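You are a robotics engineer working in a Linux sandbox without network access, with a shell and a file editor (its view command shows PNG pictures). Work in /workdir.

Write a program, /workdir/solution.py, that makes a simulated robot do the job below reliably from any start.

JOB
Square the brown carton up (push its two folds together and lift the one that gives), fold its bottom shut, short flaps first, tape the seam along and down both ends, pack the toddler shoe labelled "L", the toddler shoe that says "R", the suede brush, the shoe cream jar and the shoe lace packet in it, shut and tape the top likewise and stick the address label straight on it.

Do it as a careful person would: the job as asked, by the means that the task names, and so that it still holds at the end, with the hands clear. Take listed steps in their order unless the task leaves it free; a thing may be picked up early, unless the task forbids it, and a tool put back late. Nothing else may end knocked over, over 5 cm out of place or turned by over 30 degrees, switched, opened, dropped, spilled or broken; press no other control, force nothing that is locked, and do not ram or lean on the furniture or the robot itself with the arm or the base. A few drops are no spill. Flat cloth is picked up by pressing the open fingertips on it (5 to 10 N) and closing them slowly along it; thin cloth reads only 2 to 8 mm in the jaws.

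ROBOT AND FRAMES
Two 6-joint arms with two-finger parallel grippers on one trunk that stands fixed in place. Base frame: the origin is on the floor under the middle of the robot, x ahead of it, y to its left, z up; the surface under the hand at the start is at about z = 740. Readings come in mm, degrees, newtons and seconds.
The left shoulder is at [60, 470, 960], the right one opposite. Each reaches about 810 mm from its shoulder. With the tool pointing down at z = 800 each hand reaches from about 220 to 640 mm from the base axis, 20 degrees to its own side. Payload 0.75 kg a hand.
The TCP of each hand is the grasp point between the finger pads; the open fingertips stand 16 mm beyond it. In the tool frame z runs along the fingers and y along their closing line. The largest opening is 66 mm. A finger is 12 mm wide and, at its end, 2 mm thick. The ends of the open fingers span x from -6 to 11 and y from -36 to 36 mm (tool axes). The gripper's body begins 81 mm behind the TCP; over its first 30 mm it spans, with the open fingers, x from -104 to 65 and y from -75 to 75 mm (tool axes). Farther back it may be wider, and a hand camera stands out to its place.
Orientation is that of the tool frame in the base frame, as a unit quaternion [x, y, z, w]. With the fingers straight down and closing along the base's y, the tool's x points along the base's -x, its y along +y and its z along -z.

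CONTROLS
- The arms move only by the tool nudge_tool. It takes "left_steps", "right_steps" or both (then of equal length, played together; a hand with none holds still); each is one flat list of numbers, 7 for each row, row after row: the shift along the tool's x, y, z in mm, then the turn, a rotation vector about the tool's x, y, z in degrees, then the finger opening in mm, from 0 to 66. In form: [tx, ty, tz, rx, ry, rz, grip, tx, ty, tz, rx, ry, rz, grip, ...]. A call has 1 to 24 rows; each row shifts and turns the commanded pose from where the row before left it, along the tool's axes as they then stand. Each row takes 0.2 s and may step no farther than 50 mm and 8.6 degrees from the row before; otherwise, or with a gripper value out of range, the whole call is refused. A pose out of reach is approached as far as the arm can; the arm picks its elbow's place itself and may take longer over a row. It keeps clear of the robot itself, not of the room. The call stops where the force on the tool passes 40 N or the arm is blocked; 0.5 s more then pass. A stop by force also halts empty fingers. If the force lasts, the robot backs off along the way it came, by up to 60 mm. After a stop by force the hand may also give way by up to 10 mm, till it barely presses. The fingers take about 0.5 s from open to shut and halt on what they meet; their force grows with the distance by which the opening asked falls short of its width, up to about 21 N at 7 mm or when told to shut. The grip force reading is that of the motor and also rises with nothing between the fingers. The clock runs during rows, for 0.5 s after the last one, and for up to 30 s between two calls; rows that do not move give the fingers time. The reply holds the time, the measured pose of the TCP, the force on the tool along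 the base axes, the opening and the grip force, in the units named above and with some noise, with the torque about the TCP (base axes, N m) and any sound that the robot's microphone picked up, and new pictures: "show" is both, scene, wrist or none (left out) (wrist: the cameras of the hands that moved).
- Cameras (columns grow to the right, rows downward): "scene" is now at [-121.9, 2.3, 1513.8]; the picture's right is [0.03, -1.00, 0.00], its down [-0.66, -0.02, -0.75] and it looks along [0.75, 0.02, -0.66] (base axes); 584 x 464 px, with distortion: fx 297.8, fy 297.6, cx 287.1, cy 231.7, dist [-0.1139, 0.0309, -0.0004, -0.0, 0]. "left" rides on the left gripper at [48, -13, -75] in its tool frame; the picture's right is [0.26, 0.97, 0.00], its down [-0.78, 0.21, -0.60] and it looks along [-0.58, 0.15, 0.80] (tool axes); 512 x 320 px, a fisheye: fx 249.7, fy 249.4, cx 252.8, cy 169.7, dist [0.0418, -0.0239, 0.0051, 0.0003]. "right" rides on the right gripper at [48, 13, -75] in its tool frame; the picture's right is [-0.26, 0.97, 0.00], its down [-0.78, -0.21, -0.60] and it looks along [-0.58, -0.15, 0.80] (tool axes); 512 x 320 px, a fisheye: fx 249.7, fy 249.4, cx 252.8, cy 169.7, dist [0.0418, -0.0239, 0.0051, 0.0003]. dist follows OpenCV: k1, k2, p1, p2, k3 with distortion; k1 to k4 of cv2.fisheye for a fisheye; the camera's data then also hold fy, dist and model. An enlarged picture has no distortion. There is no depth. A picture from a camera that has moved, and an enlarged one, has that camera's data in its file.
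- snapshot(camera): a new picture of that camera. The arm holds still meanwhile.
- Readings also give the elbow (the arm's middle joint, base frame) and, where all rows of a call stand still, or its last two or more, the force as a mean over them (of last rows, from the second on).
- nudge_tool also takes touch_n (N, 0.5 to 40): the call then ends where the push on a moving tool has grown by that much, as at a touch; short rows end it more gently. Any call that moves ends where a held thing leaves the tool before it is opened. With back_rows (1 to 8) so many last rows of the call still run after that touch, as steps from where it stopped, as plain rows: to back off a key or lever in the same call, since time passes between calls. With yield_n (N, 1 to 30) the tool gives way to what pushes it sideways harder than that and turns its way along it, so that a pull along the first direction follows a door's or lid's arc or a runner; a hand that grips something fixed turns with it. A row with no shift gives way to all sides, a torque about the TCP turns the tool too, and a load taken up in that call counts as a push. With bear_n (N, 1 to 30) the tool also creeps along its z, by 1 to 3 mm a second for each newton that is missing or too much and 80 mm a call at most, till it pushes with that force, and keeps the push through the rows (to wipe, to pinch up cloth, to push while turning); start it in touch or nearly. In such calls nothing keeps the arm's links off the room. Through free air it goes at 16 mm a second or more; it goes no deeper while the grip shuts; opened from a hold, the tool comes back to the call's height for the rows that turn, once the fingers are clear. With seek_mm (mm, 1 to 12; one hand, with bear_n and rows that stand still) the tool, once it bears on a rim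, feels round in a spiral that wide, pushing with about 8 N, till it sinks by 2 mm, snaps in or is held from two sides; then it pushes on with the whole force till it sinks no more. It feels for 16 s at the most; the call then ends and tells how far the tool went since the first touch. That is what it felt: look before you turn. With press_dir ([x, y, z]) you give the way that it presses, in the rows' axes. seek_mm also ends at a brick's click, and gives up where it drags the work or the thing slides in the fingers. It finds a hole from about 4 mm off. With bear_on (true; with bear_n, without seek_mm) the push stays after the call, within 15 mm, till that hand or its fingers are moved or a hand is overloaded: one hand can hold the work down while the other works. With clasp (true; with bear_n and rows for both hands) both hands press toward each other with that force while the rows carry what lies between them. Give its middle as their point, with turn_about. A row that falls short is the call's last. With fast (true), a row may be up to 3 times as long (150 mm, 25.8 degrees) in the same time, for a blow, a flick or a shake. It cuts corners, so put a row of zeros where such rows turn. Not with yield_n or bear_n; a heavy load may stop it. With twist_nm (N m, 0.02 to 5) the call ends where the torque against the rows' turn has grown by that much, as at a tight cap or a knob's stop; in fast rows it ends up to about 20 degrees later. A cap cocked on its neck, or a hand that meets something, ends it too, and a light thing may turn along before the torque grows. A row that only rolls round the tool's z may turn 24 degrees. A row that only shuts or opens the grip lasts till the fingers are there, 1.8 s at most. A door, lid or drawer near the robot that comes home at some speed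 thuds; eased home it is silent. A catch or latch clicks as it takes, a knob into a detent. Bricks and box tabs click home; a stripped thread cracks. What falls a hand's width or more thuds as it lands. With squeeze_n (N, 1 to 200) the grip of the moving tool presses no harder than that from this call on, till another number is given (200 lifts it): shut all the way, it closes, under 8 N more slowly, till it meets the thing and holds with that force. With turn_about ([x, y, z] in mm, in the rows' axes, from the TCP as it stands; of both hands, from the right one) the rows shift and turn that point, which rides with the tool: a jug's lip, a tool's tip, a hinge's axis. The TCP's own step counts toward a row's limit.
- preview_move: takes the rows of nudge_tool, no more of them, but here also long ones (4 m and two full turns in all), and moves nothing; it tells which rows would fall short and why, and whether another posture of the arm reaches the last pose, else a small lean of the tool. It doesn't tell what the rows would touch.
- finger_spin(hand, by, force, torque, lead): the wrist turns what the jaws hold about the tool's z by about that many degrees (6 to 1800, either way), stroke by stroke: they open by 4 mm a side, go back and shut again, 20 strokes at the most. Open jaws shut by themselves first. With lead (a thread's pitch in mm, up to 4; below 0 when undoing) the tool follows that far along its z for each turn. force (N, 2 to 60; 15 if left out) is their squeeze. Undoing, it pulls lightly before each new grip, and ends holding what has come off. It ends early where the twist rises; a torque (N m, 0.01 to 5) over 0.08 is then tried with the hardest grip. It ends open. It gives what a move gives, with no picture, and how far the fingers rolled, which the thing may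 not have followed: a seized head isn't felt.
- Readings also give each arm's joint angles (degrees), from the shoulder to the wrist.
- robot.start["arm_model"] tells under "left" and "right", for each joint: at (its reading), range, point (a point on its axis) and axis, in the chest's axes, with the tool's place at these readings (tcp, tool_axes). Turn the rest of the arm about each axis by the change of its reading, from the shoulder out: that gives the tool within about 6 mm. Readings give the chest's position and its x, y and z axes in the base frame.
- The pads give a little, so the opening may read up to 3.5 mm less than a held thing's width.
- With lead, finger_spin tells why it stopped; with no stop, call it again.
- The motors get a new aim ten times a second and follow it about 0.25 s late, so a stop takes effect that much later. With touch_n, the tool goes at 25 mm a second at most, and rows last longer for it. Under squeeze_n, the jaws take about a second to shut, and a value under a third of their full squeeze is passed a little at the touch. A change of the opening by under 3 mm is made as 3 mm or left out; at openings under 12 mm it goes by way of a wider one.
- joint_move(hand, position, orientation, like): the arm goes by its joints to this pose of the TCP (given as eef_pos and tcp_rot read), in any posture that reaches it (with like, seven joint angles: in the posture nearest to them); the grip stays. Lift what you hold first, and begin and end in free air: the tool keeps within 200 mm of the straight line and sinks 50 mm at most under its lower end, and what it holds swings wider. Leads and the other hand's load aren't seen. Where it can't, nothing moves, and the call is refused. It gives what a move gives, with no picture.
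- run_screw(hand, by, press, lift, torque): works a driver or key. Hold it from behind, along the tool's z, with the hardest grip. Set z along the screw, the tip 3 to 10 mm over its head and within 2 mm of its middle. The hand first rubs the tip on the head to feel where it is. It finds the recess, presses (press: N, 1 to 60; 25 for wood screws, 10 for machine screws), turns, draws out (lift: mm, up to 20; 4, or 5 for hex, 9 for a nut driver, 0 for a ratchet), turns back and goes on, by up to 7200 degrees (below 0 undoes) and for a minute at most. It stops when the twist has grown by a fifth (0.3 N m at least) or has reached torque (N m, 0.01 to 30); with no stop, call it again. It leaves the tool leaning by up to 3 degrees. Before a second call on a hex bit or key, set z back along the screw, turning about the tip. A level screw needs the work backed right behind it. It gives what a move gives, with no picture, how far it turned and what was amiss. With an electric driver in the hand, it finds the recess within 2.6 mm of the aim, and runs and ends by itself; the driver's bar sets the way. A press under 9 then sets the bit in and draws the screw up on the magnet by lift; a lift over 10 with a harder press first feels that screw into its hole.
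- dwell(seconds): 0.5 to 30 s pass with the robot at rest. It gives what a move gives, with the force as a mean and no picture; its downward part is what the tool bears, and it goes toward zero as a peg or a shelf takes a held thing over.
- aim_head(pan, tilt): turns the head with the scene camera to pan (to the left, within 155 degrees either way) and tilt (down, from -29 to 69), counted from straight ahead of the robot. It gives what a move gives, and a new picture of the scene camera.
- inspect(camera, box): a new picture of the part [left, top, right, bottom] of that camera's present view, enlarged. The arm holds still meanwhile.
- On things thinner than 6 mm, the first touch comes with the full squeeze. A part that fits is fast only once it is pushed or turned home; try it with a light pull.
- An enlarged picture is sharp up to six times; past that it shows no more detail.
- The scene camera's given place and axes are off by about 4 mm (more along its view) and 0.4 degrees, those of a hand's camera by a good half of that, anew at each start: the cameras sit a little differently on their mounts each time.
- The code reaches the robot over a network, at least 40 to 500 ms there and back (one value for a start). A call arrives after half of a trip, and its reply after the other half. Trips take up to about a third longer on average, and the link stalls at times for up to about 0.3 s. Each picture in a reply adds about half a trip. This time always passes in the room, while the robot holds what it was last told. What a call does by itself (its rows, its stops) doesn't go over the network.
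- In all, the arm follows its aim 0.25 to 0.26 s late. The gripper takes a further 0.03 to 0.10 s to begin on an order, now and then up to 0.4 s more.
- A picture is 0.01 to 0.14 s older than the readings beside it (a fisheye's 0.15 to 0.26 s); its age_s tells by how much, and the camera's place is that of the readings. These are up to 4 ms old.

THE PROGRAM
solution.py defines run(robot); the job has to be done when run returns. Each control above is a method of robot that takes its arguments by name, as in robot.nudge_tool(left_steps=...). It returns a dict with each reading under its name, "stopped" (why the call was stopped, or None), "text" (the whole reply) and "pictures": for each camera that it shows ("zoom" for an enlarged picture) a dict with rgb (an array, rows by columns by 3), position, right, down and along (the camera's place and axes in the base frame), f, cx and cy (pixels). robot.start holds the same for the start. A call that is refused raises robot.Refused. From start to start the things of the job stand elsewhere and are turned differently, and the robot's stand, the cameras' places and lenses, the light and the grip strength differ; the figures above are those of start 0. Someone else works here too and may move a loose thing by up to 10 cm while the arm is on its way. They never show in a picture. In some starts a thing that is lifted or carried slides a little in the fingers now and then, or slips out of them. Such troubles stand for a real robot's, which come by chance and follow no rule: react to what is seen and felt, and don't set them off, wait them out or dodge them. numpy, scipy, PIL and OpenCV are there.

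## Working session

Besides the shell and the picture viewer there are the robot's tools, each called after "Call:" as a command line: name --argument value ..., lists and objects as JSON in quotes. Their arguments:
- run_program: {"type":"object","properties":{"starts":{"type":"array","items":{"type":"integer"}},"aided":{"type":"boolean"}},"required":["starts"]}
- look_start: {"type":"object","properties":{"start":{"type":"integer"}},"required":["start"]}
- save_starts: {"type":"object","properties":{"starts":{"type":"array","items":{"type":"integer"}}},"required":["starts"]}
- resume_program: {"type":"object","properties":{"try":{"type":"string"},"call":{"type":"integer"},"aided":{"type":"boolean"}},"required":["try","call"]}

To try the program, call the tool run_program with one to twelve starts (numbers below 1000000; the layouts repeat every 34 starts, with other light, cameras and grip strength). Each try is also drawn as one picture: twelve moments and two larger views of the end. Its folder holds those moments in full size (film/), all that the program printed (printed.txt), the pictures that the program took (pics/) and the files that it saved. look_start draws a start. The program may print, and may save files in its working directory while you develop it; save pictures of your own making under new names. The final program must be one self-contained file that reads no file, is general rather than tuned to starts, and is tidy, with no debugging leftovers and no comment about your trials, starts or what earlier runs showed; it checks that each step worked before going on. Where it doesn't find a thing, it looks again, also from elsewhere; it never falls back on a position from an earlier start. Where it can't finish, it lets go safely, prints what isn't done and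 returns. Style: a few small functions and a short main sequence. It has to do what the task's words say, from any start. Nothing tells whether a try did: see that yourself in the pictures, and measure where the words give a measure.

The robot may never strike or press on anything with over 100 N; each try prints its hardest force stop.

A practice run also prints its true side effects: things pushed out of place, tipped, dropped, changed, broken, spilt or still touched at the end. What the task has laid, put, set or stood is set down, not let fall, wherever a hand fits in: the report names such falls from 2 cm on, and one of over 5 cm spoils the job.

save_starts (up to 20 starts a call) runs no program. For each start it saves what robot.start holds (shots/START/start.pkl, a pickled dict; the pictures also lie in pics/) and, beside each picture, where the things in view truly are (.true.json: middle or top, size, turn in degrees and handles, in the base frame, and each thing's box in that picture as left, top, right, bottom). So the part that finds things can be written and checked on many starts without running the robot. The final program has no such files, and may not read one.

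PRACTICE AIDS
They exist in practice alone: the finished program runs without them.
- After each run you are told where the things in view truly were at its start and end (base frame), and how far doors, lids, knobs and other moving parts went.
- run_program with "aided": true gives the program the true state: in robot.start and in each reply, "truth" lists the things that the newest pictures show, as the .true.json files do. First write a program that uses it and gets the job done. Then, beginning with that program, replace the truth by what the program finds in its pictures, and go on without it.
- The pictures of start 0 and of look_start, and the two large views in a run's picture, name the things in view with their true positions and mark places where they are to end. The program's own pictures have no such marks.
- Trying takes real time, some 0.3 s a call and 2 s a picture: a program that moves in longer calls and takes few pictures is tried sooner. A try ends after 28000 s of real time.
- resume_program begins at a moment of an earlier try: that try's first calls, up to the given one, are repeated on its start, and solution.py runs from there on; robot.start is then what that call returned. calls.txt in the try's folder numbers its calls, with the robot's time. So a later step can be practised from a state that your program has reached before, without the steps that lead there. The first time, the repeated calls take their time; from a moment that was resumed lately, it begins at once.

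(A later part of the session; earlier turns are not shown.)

```bash
cd /workdir && cat src/i_pack.py src/d_cal.py
```

```text
# ---------------------------------------------------------------- packing

GOODS = {'shoe': (130, 56, 44), 'brush': (95, 34, 28), 'packet': (75, 40, 22), 'jar': (52, 52, 38)}


def thing_box(kind, place):
    length, width, height = GOODS[kind]
    return box(place, (-length / 2, -width / 2, 0), (length / 2, width / 2, height))


def grasp(kind, lean=0):
    """The hand on a thing, leaning back along its length by that much more than it will in the carton."""
    tip, el = {'shoe': ((-22, 0, 16), 76), 'jar': ((0, 0, 7), 90)}.get(kind, ((14, 0, 7), 90))
    return point(tip, 0, el - lean)


def nearing(kind, place, lean):
    """The hand's way to a thing, from where its camera sees it well."""
    hand = place @ grasp(kind, lean)
    return [peering(1, raised(place, 20)[:3, 3], 165, hand), raised(hand, 45), hand]


def plan_grasp(rig, name):
    """The best way to take the thing: (merit, its pose as the hand takes it, lean)."""
    kind, place = kind_of(name), rig.places[name]
    merit = lambda way: min(ease(rig, 'left', nearing(kind, *way), 66, least=-6), 14) - abs(way[1]) * 0.4
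    turns = range(0, 360, 20) if kind == 'jar' else (0, 180)
    with rig.without(name):
        way = max(((place @ turn(UP, a), lean) for a in turns for lean in range(-15, 16, 5)), key=merit)
        return merit(way), *way


def slot(kind, packed):
    """The shoes lie side by side at the far end; the small things fill the near end from its sides to its middle."""
    if kind == 'shoe':
        return 36 - 72 * packed.count('shoe'), -46
    widths = [GOODS[k][1] for k in packed + [kind] if k != 'shoe']
    across = (widths[-1] / 2 - 72, 72 - widths[-1] / 2, (widths[0] - widths[min(1, len(widths) - 1)]) / 2)[len(widths) - 1]
    return across, 54 if kind == 'jar' else 67


def lowering(work, kind, t, s, lean):
    """The hand's way down into the carton; it is tilted so that its body stays in the middle of the opening."""
    tilt = -0.46 * t
    rim = GOODS[kind][1] / 2 * abs(sin(tilt)) + GOODS[kind][0] / 2.5 * abs(sin(lean))
    hand = lambda share, h, lean: work @ move_by(t * share, s * share, h) @ turn(LEFT, tilt * share) @ turn(UP, -90) @ grasp(kind, lean)
    return [hand(0.3, 165, 10 if kind == 'shoe' else 20), hand(1, 48 + rim, 0), hand(1, -27 + rim, 0), hand(1, -47 + rim, 0)]


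def pick(rig, name, place, lean):
    """Takes the thing as it lies at a last close look, and gives the hand's pose there."""
    kind = kind_of(name)
    rig.go('left', densely(nearing(kind, place, lean)), grip=66)
    seen = look_closely(rig, 'left', name)
    turned_by = wrap(yaw_of(seen) - yaw_of(place), 180) * (kind != 'jar')
    expect(abs(turned_by) < 20, f'the {kind} has been turned')
    hand = spot(*seen[:2, 3], yaw_of(place) + turned_by) @ grasp(kind, lean)
    rig.move(left=raised(hand, 55))
    rig.settle('left')
    rig.move(left=hand, speed=80)
    rig.settle('left')
    expect(holds(rig.jaws('left', 0), kind), f'the {kind} is not in the fingers')
    note(rig, name)
    rig.left.cargo = at(inv(grasp(kind, lean)), corners([thing_box(kind, pose())], 40))
    return hand


def holds(width, kind):
    return GOODS[kind][1] * 0.55 < width < GOODS[kind][1] + 6


def set_down(rig, kind, way):
    """Follows the way with a thing in the fingers, lets it go at the end and comes back."""
    for t in way[1:-1]:
        rig.move(left=t, speed=100)
        rig.settle('left')
    rig.move(left=way[-1], speed=40, rest=1)
    expect(holds(rig.left.width, kind), f'the {kind} has slipped out of the fingers')
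    rig.jaws('left', min(rig.left.width + 12, 66))
    rig.left.cargo = np.zeros((0, 3))
    rig.move(left=way[-3::-1], speed=120)


def carrying_one(rig, kind):
    return rig.left.grip == 0 and holds(rig.left.width, kind)


def put_back(rig, kind, hand):
    if carrying_one(rig, kind):
        rig.move(left=raised(rig.left.tcp, max(0, 990 - rig.left.tcp[2, 3])), speed=90)
        rig.go('left', [raised(hand, 90), hand])
        set_down(rig, kind, [raised(hand, h) for h in (90, 25, 0)])


def drawings(kind, place):
    """Ways to draw a thing toward the left shoulder, pinched at its near end or raked from behind: (cost, (opening, hand, end))."""
    length, width, height = GOODS[kind]
    home = bearing(place[:3, 3] - shoulder(1))
    along = home + wrap(yaw_of(place) - home, 180) * (kind != 'jar')
    for el, skew, pull in product(range(36, 67, 5), range(-42, 29, 14), (60, 100)):
        cost, way = (100 - pull) / 14 + abs(skew) / 14, turn(UP, home + skew)[:3, 0] * -pull
        hand = spot(*place[:2, 3], along) @ point((37 - length / 2, 0, 8), np.clip(skew, -14, 14), el)
        yield cost, (66, hand, shifted(hand, way))
        c, s = abs(cos(along - home - skew)), abs(sin(along - home - skew)) + 1e-9
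        behind = min(length / 2 * c + width / 2 * s, (width / 2 + 28 * c) / s) + 9 + 13 * cos(el) / sin(el)
        tip = at(spot(*place[:2, 3], home + skew), (behind, 0, height - 13))
        yield cost + 1, (44, point(tip, home + skew, el), point(tip + way, home + skew, el + pull / 5))


def drawing_path(hand, end):
    return densely([raised(hand, 60), hand, end, raised(end, 60)], 2)


def plan_drawing(rig, name):
    """The best way to draw the thing to where the hand can take it from above: (merit, opening, hand, end)."""
    kind, place = kind_of(name), rig.places[name]

    def eases(way):
        opening, hand, end = way
        there = shifted(place, (end - hand)[:3, 3] * (1, 1, 0))
        yield ease(rig, 'left', drawing_path(hand, end), opening, least=-6)
        yield clear_of_things(rig, corners([thing_box(kind, there)], 20)) + 5
        yield max(0, distance(there[None, :3, 3], rig.blocks['carton']) - 30) / 4

    with rig.without(name):
        way = best_place(list(drawings(kind, place)), eases)
        return min(eases(way)), *way


def draw_in(rig, name):
    kind, _ = kind_of(name), look_at(rig, 'left', name)
    merit, opening, hand, end = plan_drawing(rig, name)
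    expect(merit > -3, f'the {kind} is out of reach')
    rig.go('left', drawing_path(hand, end), grip=opening)
    rig.move(left=raised(hand, 50), speed=60)
    rig.settle('left')
    rig.move(left=hand, speed=50)
    rig.settle('left')
    note(rig, name)
    expect(opening < 66 or holds(rig.jaws('left', 0), kind), f'the {kind} is not in the fingers')
    rig.move(left=end, speed=50, rest=1)
    rig.jaws('left', opening)
    rig.move(left=[shifted(end, (hand - end)[:3, 3] * 0.06 + 12 * UP), raised(end, 90)], speed=90)


# ---------------------------------------------------------------- the address label

LABEL_HIGH = 75


def on_label(az, h=0, dx=0, pitch=8):
    """The fingers on the corner of the label's near end, in the label's frame."""
    return move_by(dx - 37, -17, h) @ turn(LEFT, pitch) @ point((0, 0, 0), az, 0, 90)


def peeling(label, az):
    hand = label @ point((-37, -17, 0), az, 8, 90)
    pulled = lambda out, h: shifted(hand, h * UP - out * label[:3, 0])
    return [raised(back(hand, 60), 90), back(hand, 50), hand, pulled(25, 6), pulled(50, 60), pulled(0, 120)]


def laying(goal, az):
    """The hand's way down to the lid, and out from under the label."""
    down = [goal @ on_label(az, *key) for key in ((62, 8, 10), (44, 8, 10), (25, 3, 12), (8, 0, 14))]
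    return down + [goal @ move_by(4, -34) @ on_label(az, 13, 0, 14), goal @ move_by(4, -50) @ on_label(az, 100, 0, 14)]


def dab(goal, x, y=0, h=0):
    return point(at(goal, (x, y, h)), -88, 52)


def plan_label(rig, label, work):
    """Where the label goes, along the seam or else across it, and from which side it is pinched: (goal, azimuth)."""
    def eases(plan):
        goal, az = plan
        yield clear_of_things(rig, np.vstack([at(t, GRIPPER_POINTS) for t in laying(goal, az)])) + 3
        yield room(1, [dab(goal, 25, 0, 90), dab(goal, 48, -22), dab(goal, -48, -22)]) + 3
        yield room(-1, densely(peeling(label, az) + laying(goal, az), 2)) + 3
        with rig.without('label'):
            yield ease(rig, 'right', peeling(label, az), 26)
    goals = [(cost + abs(s) / 16, work @ move_by(t, s, LID) @ turn(UP, yaw))
             for cost, t, yaw in ((0, -42, -90), (7, -22, 0)) for s in range(-50, 26, 15)]
    return best_place([(cost + abs(az - 50) / 15, (goal, az)) for cost, goal in goals for az in range(10, 91, 10)], eases)


def take_label(rig, label, goal, az):
    way = peeling(label, az) + laying(goal, az)[:1]
    rig.go('right', densely(way + laying(goal, az)[1:]), grip=26)
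    rig.move(right=way[1])
    rig.settle('right')
    rig.move(right=way[2], speed=50)
    rig.settle('right')
    rig.jaws('right', 0)
    rig.move(right=way[3], speed=25)
    rig.move(right=way[4:], speed=90)


def label_over(rig, goal):
    """Whether something white hangs over that place on the lid."""
    view = rig.zoom(goal[:3, 3], 150)
    brown = view.sample(cardness(view), view.project(at(goal, shell((-26, 5, 58), (0, 28, 59), 4))))
    return np.mean(brown > 0.5) < 0.5


def lay_label(rig, goal, az):
    """Lowers the label's drooping end on the lid, pins it and draws the fingers out from under the other end."""
    way = laying(goal, az)
    rig.go('left', [dab(goal, 25, 0, 150), dab(goal, 25), dab(goal, 50), dab(goal, -50)], grip=0)
    rig.move(right=way[0])
    rig.settle('right')
    rig.move(right=way[1:4], speed=30)
    rig.move(left=dab(goal, 25, 0, 15))
    rig.settle('left')
    rig.move(left=rig.left.pushing(dab(goal, 25), -8 * UP), speed=30, rest=1)
    rig.jaws('right', 14)
    rig.move(right=way[4], speed=30)
    rig.move(right=way[5])
    rig.move(left=dab(goal, 25, 0, 40), speed=60)


def press_label(rig, goal):
    """Dabs the label down from end to end; stroking it would drag the carton along."""
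    rig.go('left', [dab(goal, 25, 0, 40), dab(goal, 50), dab(goal, -50)], grip=0)
    for x in (48, 3, -22, -46):
        pressed = rig.left.pushing(dab(goal, x), -6 * UP)
        rig.move(left=[dab(goal, x, 0, 20), pressed, pressed, dab(goal, x, 0, 20)], speed=60)
    rig.move(left=dab(goal, -46, 0, 120))


def label_straight(rig, goal):
    view, (x, y) = rig.zoom(goal[:3, 3], 150), goal[:2, 3]
    view.pose = spot(x, y, 0, LABEL_HIGH) @ inv(goal) @ view.pose
    sure, label = find(view, 'label', (x - 60, x + 60, y - 60, y + 60))[0]
    return sure > SURE['label'] and abs(yaw_of(label)) < 8


# ---------------------------------------------------------------- the flat carton, and what it tells of arms and cameras

CARD = (22, 48), 0.22, 0.3


def lens(side):
    """The hand camera in the tool frame."""
    return move_by(48, -13 * side, -75) @ turn(UP, 90 - 15 * side) @ turn(AHEAD, -36.7)


def hide_fingers(view, side, width):
    tool = view.pose @ inv(lens(side))
    for s in (1, -1):
        view.hide(at(tool, np.vstack([np.linspace((x * 9, s * (width / 2 + y * 5 - 3), 19), (x * 24, s * (width / 2 + y * 45 - 3), -75), 12)
                                      for x in (-1, 1) for y in (0, 1)])))


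def flat_box(flat):
    return box(flat, (-137, -290, 0), (137, 120, 14))


def flat_edges():
    """Points on the upper flaps' edges of the flat carton, the way out at each, and which of them belong to its outline."""
    rows = []
    for s in (1, -1):
        rows += [(s * 136.9, y, s, 0, 1) for y in np.linspace(-280, -60, 12)]
        rows += [(s * x, y, 0, out, outline) for x in np.linspace(60, 120, 5)
                 for y, out, outline in ((-287.1, -1, 1), (117.5, 1, 1), (-52.8, 1, 0), (-47.2, -1, 0))]
    rows += [(129.5, y, 1, 0, 2) for y in np.linspace(-40, 110, 8)] + [(-129.5, y, -1, 0, 2) for y in np.linspace(-40, 110, 8)]
    x, y, dx, dy, outline = np.transpose(rows)
    return np.c_[x, y, np.interp(y, (-50, 120), (13.7, 7.7))], np.c_[dx, dy, 0 * x], outline


def match_flat(view, flat, reach):
    points, out, outline = flat_edges()
    outer = at(flat, points + out), at(flat, points + np.cross(UP, out))
    clear = at(flat, points)[:, 0] > (215 if view.fisheye else 255)
    if reach > 6:
        pixels, normal, found = find_edges(view, cv2.GaussianBlur(view.colour(*CARD), (0, 0), 1), at(flat, points), outer, reach, 0.4)
        return pixels, normal, found & clear & (outline > 0)
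    pixels, normal, found = find_edges(view, cv2.GaussianBlur(view.rgb[..., 0] / 255, (0, 0), 0.6), at(flat, points), outer, reach, 0.07)
    return pixels, normal, found & clear & (outline < 2)


def calibrate(rig, flat, shots):
    """Fits the joints' zeros, the cameras' mounts and the flat carton's pose to pictures of it: (arm or None, joints, view)."""
    spread = np.r_[np.tile(np.r_[[0.5] * 3, [2.5] * 3, [1.5] * 6, [0.2] * 3], 2), 3, 3, 4, [0.3] * 3, 30, 30, 5]
    mount = lambda x: pose(x[:3], from_rotvec(x[3:]))
    home, points = vec(10, 0, 105, 0, 75, 0), flat_edges()[0]

    def apply(z):
        x = z * spread
        for arm, y in zip(rig.arms.values(), (x[:15], x[15:30])):
            arm.zero, arm.mount = y[:6], mount(y[9:])
            arm.shift = y[6:9] + (arm_frames(arm.side, home)[-1] - arm_frames(arm.side, home + y[:6])[-1])[:3, 3]
        rig.head_mount = mount(x[30:36])
        for arm, joints, view in shots:
            view.pose = arm.error(joints) @ view.given @ arm.mount if arm else view.given @ rig.head_mount
        return flat @ move_by(*x[36:38]) @ turn(UP, x[38])

    def residual(z):
        placed = at(apply(z), points)
        return np.concatenate([misfit(view, placed, e) for (_, _, view), e in zip(shots, edges)])

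    z = np.zeros(len(spread))
    for reach in (45, 25, 12, 5, 3, 2):
        edges = [match_flat(view, apply(z), reach) for _, _, view in shots]
        z = improve(residual, z, reach / 3)
    expect(np.median(abs(residual(z))) < 0.8, 'the pictures of the flat carton do not agree')
    return apply(z)


def peering(side, target, far, hand):
    """The hand, turned as it is, at the place from which its camera sees the target that far off, above the fingers."""
    return shifted(hand, target - at(hand @ lens(side), (0, -0.2 * far, far)))


def looking(side, target, far, az, el, roll):
    return peering(side, target, far, point((0, 0, 0), bearing(target - shoulder(side)) + az * side, el, roll * side))


class Flat:
    """Where the carton lies while it is flat: its frame is the middle of its front wall."""

    def __init__(self, place):
        self.place = place

    @property
    def frame(self):
        return self.place @ move_by(0, -85, 10)

    def boxes(self):
        return [flat_box(self.place)]

    solid = boxes

    def find(self, view, reach):
        """Fits it to the view, within reach of where it was, and notes how well it agrees: 1 at best."""
        x, y = self.place[:2, 3]
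        outline, window = [prism(oblong(272, 405, 0, -85), 12)], (x - reach, x + reach, y - reach, y + reach)
        self.agreement, guess = likely_places(view, view.colour(*CARD), outline, window, range(-39, 46, 3), 5)[0]
        placed, z = lambda z: guess @ move_by(*z[:2] * 20) @ turn(UP, z[2] * 5), np.zeros(3)
        for reach in (12, 8, 5, 3):
            edges = match_flat(view, placed(z), reach)
            z = improve(lambda z: misfit(view, at(placed(z), flat_edges()[0]), edges), z, reach / 3)
        self.place = placed(z)
        return self


def survey_flat(rig, flat):
    """Looks at the flat carton with all three cameras, from wrist postures that differ widely."""
    shots = [(None, None, rig.zoom(at(flat, (0, -85, 10)), 240))]
    for hand, side in SIDE.items():
        for az, el, roll in ((0, 88, 0), (-30, 70, 70), (10, 52, 140), (30, 70, -70), (-10, 52, -140)):
            poses = (looking(side, at(flat, (0, y * side - 85, 12)), 240, az, el - lower, roll) for y in (40, 90, 140) for lower in (0, 12, 24))
            for t in list(filter(lambda t: room(side, [t]) > 8 and t[2, 3] > 855, poses))[:1]:
                rig.go(hand, [t])
                shots.append((rig.arms[hand], rig.arms[hand].joints, rig.snap(hand)))
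        rig.park(hand)
    return calibrate(rig, flat, shots)
```

```bash
cd /workdir && cat src/e_things.py dev/hook.py dev/u.py dev/until.py tools/mk.py tools/l.sh tools/tv.py tools/sh.py tools/side.py; ls runs | tail -5; ls runs/083* | head -30
```

```text
# ---------------------------------------------------------------- finding the loose things

def prism(outline, *heights):
    return np.array([(x, y, z) for x, y in outline for z in heights], float)


def circle(x, y, r):
    return [(x + r * cos(a), y + r * sin(a)) for a in range(0, 360, 15)]


def oblong(length, width, x=0, y=0):
    return list(product((x - length / 2, x + length / 2), (y - width / 2, y + width / 2)))


SOLE = [(x, s * y) for x, y in ((-63, 3), (-59, 11), (-49, 18), (-34, 21), (24, 26), (44, 23), (59, 16), (64, 3)) for s in (1, -1)]
UPPER_OF_SHOE = [(x, s * y, z) for x, y, z in ((-67, 5, 42), (-62, 13, 37), (-36, 20, 34), (9, 15, 45), (39, 23, 27), (61, 7, 28)) for s in (1, -1)]
SHAPES = {'shoe': [np.vstack([prism(SOLE, 1, 12), UPPER_OF_SHOE])],
          'brush': [np.vstack([prism(oblong(94, 33), 14, 27), prism(oblong(86, 26), 4)])],
          'jar': [prism(circle(0, 0, 26), 1, 38)],
          'packet': [prism(oblong(75, 40), 0, 22)],
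          'gun': [prism(circle(37, 9, 55), 5, 52), prism(oblong(125, 19, -89.5, -17), 12, 45)],
          'label': [prism(oblong(114, 76), 75)]}


def stands_out(view, near):
    """How much each pixel differs from the grey table round that place: 0 for the table or a shadow, 1 for a thing."""
    rgb = cv2.GaussianBlur(view.rgb, (0, 0), 0.6).astype(np.float32) + 8
    round_it = view.project(np.c_[near[:2] + shell((-130, -130, 0), (130, 130, 0), 12)[:, :2], np.full(1058, TABLE)])
    samples = np.array([view.sample(rgb[..., c], round_it) for c in range(3)]).T
    samples = samples[np.isfinite(samples[:, 0])]
    if len(samples) < 20:
        return np.zeros(rgb.shape[:2], np.float32)
    vivid = np.ptp(samples, axis=1) / samples.max(1) + samples.max(1) / 400
    ratio = rgb / np.median(samples[vivid <= np.percentile(vivid, 40)], axis=0).astype(np.float32)
    return np.tanh(1.6 * np.ptp(ratio, axis=2) + 0.7 * np.clip(ratio.mean(2) - 1.5, 0, None))


def silhouette(view, points, step=7):
    """Points along the outline that this convex body shows, with the way out and the way along at each."""
    eye, middle = view.pose[:3, 3], points.mean(0)
    rays = at(inv(pose(eye, Rotation.align_vectors([middle - eye], [UP])[0].as_matrix())), points)
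    hull = points[cv2.convexHull((1000 * rays[:, :2] / rays[:, 2:]).astype(np.float32), returnPoints=False)[:, 0]]
    rows = [(a + (b - a) * s, (b - a) / size(b - a)) for a, b in zip(hull, np.roll(hull, -1, 0))
            for n in [1 + int(size(b - a) / step)] for s in (np.arange(n) + 0.5) / n]
    on, along = np.array(rows).transpose(1, 0, 2)
    return on, (on + 0.05 * (on - middle), on + along)


def fit_outlines(view, parts, placed, z, reaches, step=7):
    """The pose placed(z) at which the outlines of the parts, (body, image), lie on the images' edges, and the share of them that does."""
    scale = view.f[0] / gap(view.pose, placed(z))
    for reach in reaches:
        outlines = [silhouette(view, at(placed(z), body), step) for body, _ in parts]
        edges = [find_edges(view, image, on, outer, reach, 0.18) for (_, image), (on, outer) in zip(parts, outlines)]
        own = [at(inv(placed(z)), on) for on, _ in outlines]
        residual = lambda z: np.concatenate([misfit(view, at(placed(z), p), e) for p, e in zip(own, edges)])
        z = improve(residual, z, scale * reach / 2.5, rounds=2)
    seen = sum(np.isfinite(view.sample(parts[0][1], view.project(on))).sum() for on, _ in outlines)
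    return placed(z), (np.abs(residual(z)) < 2.5 * scale).sum() / max(seen, 0.6 * sum(map(len, own)))


def fit_shape(view, image, shape, guess):
    placed = lambda z: guess @ move_by(*z[:2] * 25) @ turn(UP, z[2] * 15)
    return fit_outlines(view, [(body, image) for body in shape], placed, np.zeros(3), (12, 7, 4, 3))


def likeness(view, kind, near):
    """How much each pixel looks like a part of that kind of thing, and an image whose edges are its outline."""
    if kind == 'label':
        white, scale = cv2.GaussianBlur(view.rgb.min(2).astype(np.float32) / 255, (0, 0), 0.6), view.f[0] / size(near - view.pose[:3, 3])
        plain = cv2.morphologyEx(white, cv2.MORPH_CLOSE, np.ones((1 + 2 * int(4 * scale),) * 2))
        whitest = np.clip(1 - (cv2.dilate(plain, np.ones((1 + 2 * int(22 * scale),) * 2)) - plain) / 0.07, 0, 1)
        ink = np.tanh(cv2.GaussianBlur(plain - white, (0, 0), 4 * scale) / 0.04)
        return whitest * np.clip(2 * plain, 0, 1) + ink * np.clip(3 * plain - 1, 0, 1) / 2, 5 * plain
    apart = stands_out(view, near)
    red, teal = view.colour((-30, 17), 0.25, 0.1), view.colour((120, 220), 0.2, 0.1)
    if kind == 'gun':
        return np.maximum(view.colour((-30, 45), 0.25, 0.2), 0.6 * apart), apart + view.rgb[..., 0] / 255
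    return {'jar': teal, 'packet': red}.get(kind, apart * (1 - red) * (1 - teal)), apart


def hollowness(view, shoe):
    """How much darker a shoe is in its opening than round its middle."""
    red = lambda low, high: np.nanmedian(np.r_[128, view.sample(view.rgb[..., 0] + 5.0, view.project(at(shoe, shell(low, high, 4))))])
    return max(0, 1 - red((-42, -5, 37), (-10, 5, 38)) / red((8, -14, 30), (44, 14, 31)))


def find(view, kind, window):
    """What looks like things of that kind in the window, as (sureness, pose), the surest first."""
    like, edges = likeness(view, kind, vec(np.mean(window[:2]), np.mean(window[2:]), TABLE))
    yaws = {'jar': [0], 'gun': range(-60, 49, 6), 'label': range(-45, 46, 5)}.get(kind, range(0, 360 if kind == 'shoe' else 180, 12))
    found = []
    for fill, guess in likely_places(view, like, SHAPES[kind], window, yaws)[:5]:
        fits = [fit_shape(view, edges, SHAPES[kind], guess @ turn(UP, a)) for a in ((0, 180) if kind == 'shoe' else (0,))]
        place, share = max(fits, key=lambda f: hollowness(view, f[0]))
        found.append((fill * share * (2 * hollowness(view, place) ** 2 if kind == 'shoe' else 1), place))
    found.sort(key=lambda f: -f[0])
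    return [f for n, f in enumerate(found) if all(gap(f[1], other) > 45 for _, other in found[:n])]


def find_placard(view):
    """The foot of the leaflet that stands at the back of the table."""
    foot = [prism([(0, -215), (0, 215), (130, 250), (130, -250)], 0)]
    return likely_places(view, stands_out(view, vec(500, 380, TABLE)), foot, (560, 860, -200, 260), range(-20, 21, 2), 5)[0][1]


# ================================================================ DEV HOOK
import pickle, time, traceback, sys
np.set_printoptions(precision=1, suppress=True, linewidth=220)
T0 = time.time()
SHOW = False


def log(*a):
    with open('log.txt', 'a') as f:
        f.write(' '.join(map(str, a)) + '\n')


class Spy:
    def __init__(s, robot, calls):
        s.robot, s.start, s.Refused, s.calls, s.trace, s.last, s.seen = robot, robot.start, robot.Refused, calls, [], robot.start, robot.start.get('truth', [])

    def __getattr__(s, name):
        def f(**kw):
            if SHOW and name == 'nudge_tool' and 'show' not in kw: kw['show'] = 'scene'
            try:
                r = getattr(s.robot, name)(**kw)
            except s.Refused as e:
                log('   REFUSED', name, e); raise
            s.calls += 1; s.reply = r
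            if 'left_eef_pos' in r: s.last = r
            if r.get('truth'): s.seen = r['truth']
            fr = [x.name for x in traceback.extract_stack()[:-1] if x.name not in ('call', '<module>', 'run', 'dev_run', '<lambda>')][-4:]
            s.trace.append(dict(n=s.calls, name=name, at=fr, kw=kw if name == 'inspect' or name == 'snapshot' else None, aim={h: a.aim for h, a in G.arms.items()}, q={h: a.q for h, a in G.arms.items()},
                                r={k: v for k, v in r.items() if k not in ('pictures',)}, pics={c: {k: v for k, v in p.items() if k != 'rgb'} for c, p in (r.get('pictures') or {}).items()}))
            if r.get('stopped'): log(f'   #{s.calls} STOP', fr, r['stopped'][:150])
            return r
        return f


def truth(word, exact=False):
    return [t for t in G.robot.seen if (word == t['name'] if exact else word in t['name'])]


def say(hand, tag=''):
    a = G.arms[hand]; t = a.tcp
    log(f'  #{G.robot.calls} {tag} {hand[0]}', np.round(t[:3, 3]).astype(int), 'off', t[:3, 3] - a.aim[:3, 3], 'dq', a.joints - a.q, 'w', a.width, 'q', np.round(a.joints).astype(int))


def flaps_log(tag=''):
    def one(t):
        n = t['name'][13:].replace(' flap', '').replace('back', 'K').replace('front', 'F').replace('left', 'L').replace('right', 'R').replace(' bottom', 'b').replace(' top', 't').replace(' wall', 'w')
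        return f"{n}={t['now']:.0f}" if 'now' in t else f"{n}{[int(x) for x in t.get('centre', t.get('top'))]} y{t['yaw']:.0f} t{t.get('tilt')}"
    log('     T', tag, ' '.join(sorted(one(t) for t in truth('carton') if not (abs(t.get('now', 9)) < 1 and 'top' in t['name']))))


STATES = {}


def mark(name):
    G.call('dwell', seconds=0.5) if 'left_eef_pos' not in getattr(G.robot, 'reply', G.robot.start) else 0
    def plain(o):
        if type(o).__name__ in CLASSES: return ('__obj__', type(o).__name__, plain(o.__dict__))
        if isinstance(o, dict): return {k: plain(v) for k, v in o.items() if k not in ('robot', 'left', 'right') or isinstance(v, Arm) and 'blocks' not in o}
        if isinstance(o, list): return [plain(v) for v in o]
        if isinstance(o, np.ndarray) and o.size > 20000: return ('__zeros__', o.shape)
        return o
    STATES[name] = (G.robot.calls, pickle.dumps(plain(G.__dict__)))
    pickle.dump(STATES, open('states.pkl', 'wb'))
    log('==', name, 'call', G.robot.calls, 't', G.robot.last['time_s'], 'real %d cpu %d' % (time.time() - T0, time.process_time()))


CLASSES = ('Arm', 'View', 'Carton', 'Flat')


def revive(o):
    if isinstance(o, tuple) and o and isinstance(o[0], str) and o[0] == '__obj__':
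        x = object.__new__(globals()[o[1]]); x.__dict__.update(revive(o[2])); return x
    if isinstance(o, tuple) and o and isinstance(o[0], str) and o[0] == '__zeros__': return np.zeros(o[1], np.uint8)
    return {k: revive(v) for k, v in o.items()} if isinstance(o, dict) else o


real_run = globals().get('run')


def run(robot):
    global G
    G = Rig(Spy(robot, STATE[0] if STATE else 0))
    if STATE:
        G.__dict__.update(revive(pickle.loads(STATE[1]))); G.left, G.right = G.arms.values()
    try:
        dev_main(G)
    except Exception as e:
        log('FAIL', repr(e), [(f.name, f.lineno) for f in traceback.extract_tb(e.__traceback__)][1:])
    finally:
        try: mark('end')
        finally: pickle.dump(G.robot.trace, open('trace.pkl', 'wb'))
# ---- the real job, with marks and errors against the truth
NAMES = {'shoe': 'toddler shoe', 'brush': 'suede brush', 'jar': 'shoe cream jar', 'packet': 'shoe lace packet', 'gun': 'red tape gun', 'label': 'address label'}
def fp(t): return '(%d %d %d)' % (t[0, 3], t[1, 3], round(yaw_of(t)))
def rig_state(g): return (g.head_mount, {h: (a.zero, a.shift, a.mount, a.joints, a.width) for h, a in g.arms.items()})
def caller(n=1): return [f.name for f in traceback.extract_stack()[:-1] if not f.name.startswith(('dev_', '<', 'run')) and f.name != 'attempt'][-n - 2:]
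def dev_tagger(f):
    def dev_f(self, *a):
        v = f(self, *a); e = self.robot.trace[-1]
        e.update(tag=caller(0)[-1], rig=rig_state(self), carton=self.carton and (type(self.carton).__name__, dict(self.carton.__dict__)), places=dict(self.places), step=STEP[0], tcp={h: a.tcp for h, a in self.arms.items()})
        return v
    return dev_f
Rig.zoom, Rig.snap = dev_tagger(Rig.zoom), dev_tagger(Rig.snap)
STEP = ['']
def fresh(): return G.robot.reply.get('truth') or []
def dev_find(f):
    def dev_g(self, view, reach):
        was = self.place; f(self, view, reach); T = {t['name'][13:]: t for t in fresh() if t['name'].startswith('brown carton')}; err = ''
        if '' in T:
            t = T['']; P = spot(*t['centre'][:2], yaw_of(self.place) + wrap(t['yaw'] + 90 - yaw_of(self.place), 180))
            P = P @ move_by(86.7) if type(self) is Carton and self.attitude[2, 2] > .5 else P
            d = inv(P @ move_by(y=85 * sin(getattr(self, 'shear', 0)))) @ self.place; err = np.r_[d[:2, 3], yaw_of(d)]
        odd = self.agreement < (.6 if type(self) is Carton else .5) or len(err) and max(abs(err) / (6, 6, 2)) > 1 or gap(was, self.place) > 12
        log('  !f' if odd else '   f', caller(0)[-2:], 'a %.2f' % self.agreement, fp(self.place), 'moved %d' % gap(was, self.place), 'err', err, *((self.upper.astype(int), 'sh %.1f' % self.shear) if type(self) is Carton else ()))
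        return self
    return dev_g
Carton.find, Flat.find = dev_find(Carton.find), dev_find(Flat.find)
def dev_note(f):
    def dev_g(rig, name, place=None):
        was = rig.places.get(name); f(rig, name, place); k = kind_of(name)
        ts = [spot(*t['centre'][:2], t['yaw'] + 90 * (k == 'label')) for t in fresh() if t['name'] == NAMES[k]]
        if place is not None:
            d = inv(min(ts, key=lambda t: gap(t, place))) @ place if ts else None
            err = '' if d is None else np.r_[d[:2, 3], wrap(yaw_of(d), 180) * (k != 'jar')]
            odd = len(err) and max(abs(err) / (7, 7, 6)) > 1 or was is not None and gap(was, place) > 15
            log('  !n' if odd else '   n', caller(0)[-1:], name, fp(place), 'moved %d' % gap(was, place) if was is not None else 'new', 'err', err)
    return dev_g
note = dev_note(note)
def dev_logged(f):
    def dev_g(rig, *a):
        log('   >', f.__name__, *[fp(x) if isinstance(x, np.ndarray) else x for x in a if not isinstance(x, list)]); return f(rig, *a)
    return dev_g
draw_in, slide_flat, shift_gun, pick, carry = map(dev_logged, (draw_in, slide_flat, shift_gun, pick, carry))
def dev_roll(rig, work, keys, *a, f=roll, **k):
    rig.heard = ''; f(rig, work, keys, *a, **k); HEARD.append(rig.heard.replace('rip', 'r').replace('snap', 'S').replace(', ', '') + ('(%.0f)' % rig.right.width) * (rig.right.width > 22.9))
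def dev_hold(rig, f=check_hold):
    gun = f(rig); d = on_gun() @ inv(rig.hold); HEARD.append('[%d %d %d %d]' % (*(at(d, (-45, -15, 0)) + (45, 15, 0))[::2], *rotvec(d[:3, :3])[1:])); return gun
def dev_let(rig, f=let_gun_go): f(rig); log('   ~', ' | '.join(HEARD)); HEARD.clear()
def dev_tape(*a, f=tape_contrasts): t = f(*a); log('   ~ tints', *np.nan_to_num(100 * t, nan=-1).round().astype(int)); return t
HEARD = []
roll, check_hold, let_gun_go, tape_contrasts = dev_roll, dev_hold, dev_let, dev_tape
def print(*a): log('  !!', *a)
MARKS = 'survey square near far stand shorts1 long1 shut1 tape1 flip pack1 pack2 pack3 pack4 pack5 shorts2 long2 shut2 tape2 fetch stick label home'.split()
def dev_main(g):
    for n in range(MARKS.index(FROM) + 1 if FROM else 0, MARKS.index(UNTIL) + 1):
        STEP[0] = MARKS[n]
        if not attempt(g, *(JOB + [('gun home', gun_back_home)])[n]): log('GAVE UP', MARKS[n]); break
        if MARKS[n] in ('square', 'far', 'stand', 'tape1', 'flip', 'tape2'): flaps_log(MARKS[n])
        if MARKS[n] == 'pack5': log('   in box', [(t['name'][-5:], *at(inv(g.carton.frame), t['centre']).round().astype(int).tolist(), t['tilt']) for t in g.call('aim_head', pan=0, tilt=52).get('truth', []) if t['name'] in list(NAMES.values())[:4]])
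        mark(MARKS[n])
    if UNTIL == 'home' or MARKS[n] != UNTIL: g.holder = None; withdraw(g)
UNTIL = 'home'
"""mk.py exp.py [run[_start] mark]: build solution.py from src/ + dev/hook.py + experiment; mk.py final: src/ alone"""
import sys,pickle,glob,os
src=''.join(open(p).read() for p in sorted(glob.glob('/workdir/src/*.py')))
if sys.argv[1]!='final':
    st=None; name=None
    if len(sys.argv)>2:
        r=sys.argv[2].split('_'); d=glob.glob('/workdir/runs/%03d_%s'%(int(r[0]),'start'+r[1] if len(r)>1 else '*'))[0]
        name=sys.argv[3]; st=pickle.load(open(d+'/states.pkl','rb'))[name]; print(os.path.basename(d),'call',st[0])
    src+=open('/workdir/dev/hook.py').read()+'\n'+''.join(open('/workdir/dev/'+p).read() for p in sys.argv[1].split(','))+'\nFROM = %r\nSTATE = %r\n'%(name,st)
compile(src,'s','exec')
open('/workdir/solution.py','w').write(src)
#!/bin/bash
# l.sh run [pattern]: the odd lines of a run's logs
W=250 /workdir/tools/lg.sh "$@" | grep -v -E "^   [fn] |^     T |^== (survey|square|near|far|shorts|long|shut|pack[1-4]|fetch|stick|end)|!f \['(_run_code|survey)'|!f \[.*'confirm'\] a 0.[0-3]" | sed -e "s/\['//g; s/'\]//g; s/', '/:/g" -e 's/  */ /g' -e 's/Trouble while trying to //' -e 's/ call / /'
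"""tv.py run start from to: calls with each moved hand's offset from its aim (calibrated-free), joint deviation and the truth"""
exec(open('/workdir/tools/u.py').read())
d=rdir(int(sys.argv[1]),sys.argv[2]); T=trace(d); a,b=map(int,sys.argv[3:5]); last=None
def fl(tr):
    o=[]
    for t in tr:
        if 'carton' in t['name'] and 'inside' not in t['name']:
            n=t['name'][13:].replace(' flap','').replace('back','K').replace('front','F').replace('left','L').replace('right','R').replace(' bottom','b').replace(' top','t').replace(' wall','w')
            if 'now' not in t: o.append('%s y%.0f t%s'%([int(x) for x in t['centre']],t['yaw'],t['tilt']))
            elif abs(t['now'])>=1 and n not in('Kw','Rw'): o.append('%s=%.0f'%(n,t['now']))
    return ' '.join(sorted(o))
for e in T:
    if a<=e['n']<=b:
        s='%d %s %s'%(e['n'],e['name'][:5],'/'.join(x for x in e['at'] if x not in('move','dev_main') and not x.startswith('st_'))[-22:]); r=e['r']
        for h,side in SIDE.items():
            if h+'_eef_pos' in r and (last is None or e['n']==a or size(e['q'][h]-last['q'][h])>1e-6 or r['stopped']):
                q=np.delete(r[h+'_joint angles'],2); off=(arm_frames(side,q)[-1]-arm_frames(side,e['q'][h])[-1])[:3,3]
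                s+=' |%s %s off %s F %s q3 %d q5 %d'%(h[0],e['aim'][h][:3,3].astype(int),off.round().astype(int),np.round(r[h+'_contact_force']).astype(int),q[2],q[4])
        print(s.replace('[ ','[').replace('  ',' ').replace('  ',' '),fl(r.get('truth',[])) if e['pics'] else '',r.get('heard') or '',(r.get('stopped') or '')[:90])
    last=e
"""sh.py run start n1 n2 ...: tiles the pictures of those calls (or all with a tag)"""
exec(open('/workdir/tools/u.py').read())
d=rdir(int(sys.argv[1]),sys.argv[2]); want=sys.argv[3:]; I=[]
for e,c,f in shots(d):
    if str(e['n']) in want or e.get('tag') in want:
        im=np.array(Image.open(f).convert('RGB')); k=min(1,520/im.shape[1]); im=cv2.resize(im,None,fx=k,fy=k,interpolation=cv2.INTER_AREA)
        I.append(text(im,f"{e['n']} {e.get('tag')}"))
save(tile(I,min(3,len(I)))); print(len(I))
exec(open('/workdir/tools/u.py').read())
W=spot(375,-10,62,UPRIGHT); I=[]
for key in eval(sys.argv[1]):
    g=gun_at(W,*key); im=np.full((330,380,3),255,np.uint8); o=-260 if key[0]<0 else -30
    P=lambda p:(lambda q:np.c_[(q[:,1]-o)*.8,(330-(q[:,2]+60)*.8)].astype(np.int32))(at(inv(W),p))
    D=lambda p,c:cv2.polylines(im,[cv2.convexHull(P(p))],True,c)
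    D(at(W,shell((-88,-123.5,-52),(88,123.5,54),999)),(150,90,0))
    D(at(g,prism(circle(36,7.5,55),0)),(255,150,0)); D(at(g,prism(circle(*ROLLER[:2],11),0)),(0,0,0)); D(at(g,HANDLE),(255,0,0))
    for b in GRIPPER: D(at(g@on_gun(),shell(*b,999)),(0,0,255))
    D(at(g@on_gun(),finger_points(1,22)),(0,0,255)); D(at(g@on_gun(),finger_points(-1,22)),(0,0,255))
    pts=np.vstack([at(g,GUN_POINTS),at(g@on_gun(),hand_points(22))])
    I.append(text(im,'%s st%d r%d'%(key,distance(pts,[STAND]),room(-1,[g@on_gun()])),.45))
save(tile(I,4))
083_start52
083_start61
083_start63
083_start70
083_start99
runs/083_start40:
calls.txt
film
film.png
log.txt
pics
printed.txt
solution.py
states.pkl
trace.pkl

runs/083_start44:
calls.txt
film
film.png
log.txt
pics
printed.txt
solution.py
states.pkl
trace.pkl

runs/083_start51:
calls.txt
film
film.png
log.txt
pics
printed.txt
solution.py
```

```bash
cd /workdir && cat tools/u.py tools/lg.sh tools/ed.py
```

```text
"""helpers for the src/ generation"""
import sys,json,pickle,glob,os,time
from PIL import Image
exec(compile(''.join(open(p).read() for p in sorted(glob.glob('/workdir/src/*.py'))),'src','exec'))
np.set_printoptions(precision=1,suppress=True,linewidth=200)
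def load(path):
    path=path.replace('.png','').replace('.json','')
    d=json.load(open(path+'.json')); d['rgb']=np.array(Image.open(path+'.png').convert('RGB'))
    return View(d)
def save(a,n='a'): Image.fromarray(a).save(f'/workdir/v/{n}.png')
def rdir(n,s=None): return glob.glob('/workdir/runs/%03d_%s'%(n,'*' if s is None else f'start{s}'))[0]
def rdirs(n): return sorted(glob.glob('/workdir/runs/%03d_*'%n),key=lambda d:int(d.split('start')[1]))
def trace(d): return pickle.load(open(d+'/trace.pkl','rb'))
def shots(d):
    """(trace entry, camera, View) for each picture of a run"""
    fs=[f for f in sorted(glob.glob(d+'/pics/*.png'),key=lambda f:int(os.path.basename(f).split('_')[0])) if '/000_' not in f]
    es=[(t,c) for t in trace(d) for c in t['pics']]
    return [(t,c,f) for (t,c),f in zip(es,fs[len(fs)-len(es):])]
def tile(I,c,scale=1):
    I=[cv2.resize(i,None,fx=scale,fy=scale,interpolation=cv2.INTER_AREA) for i in I]
    h=max(i.shape[0] for i in I); w=max(i.shape[1] for i in I)
    I=[np.pad(i,((0,h-i.shape[0]),(0,w-i.shape[1]),(0,0))) for i in I]; I+=[I[0]*0]*(-len(I)%c)
    return np.vstack([np.hstack(I[i:i+c]) for i in range(0,len(I),c)])
def text(im,s,k=.6): return cv2.putText(np.ascontiguousarray(im),str(s),(4,int(26*k)),0,k,(0,255,0),2 if k>.5 else 1)
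def things(s):
    out={}
    for c in ('scene','left','right'):
        for t in json.load(open(f'/workdir/shots/{s}/pics/000_{c}.true.json'))['things']:
            n=t['name']
            if n=='toddler shoe' and n in out and out[n]['centre']!=t['centre']: n='toddler shoe2'
            out.setdefault(n,t)
    return out
#!/bin/bash
# lg.sh run [from-pattern]: the logs of a run
for d in $(ls -d /workdir/runs/$(printf %03d $1)_start* | sort -V); do echo "-- $(basename $d)"; if [ -n "$2" ]; then sed -n "/$2/,\$p" $d/log.txt; else cat $d/log.txt; fi | sed -e 's/ inside\[[^]]*\] y[-0-9]* tNone//' -e 's/[A-Z][bt]=-\?[01] //g' -e 's/Kw=[0-9]* //' -e 's/ (the readings are.*measured one.//' -e 's/ (the readings are.*//' -e 's/ real .*//' | cut -c1-${W:-230}; done
def sub(p,a,b,n=1):
    s=open(p).read(); assert a in s,(p,a); open(p,'w').write(s.replace(a,b) if n==0 else s.replace(a,b,n))
def between(p,a,b,new):
    s=open(p).read(); i=s.index(a); j=s.index(b,i) if b else len(s); open(p,'w').write(s[:i]+new+s[j:])
```

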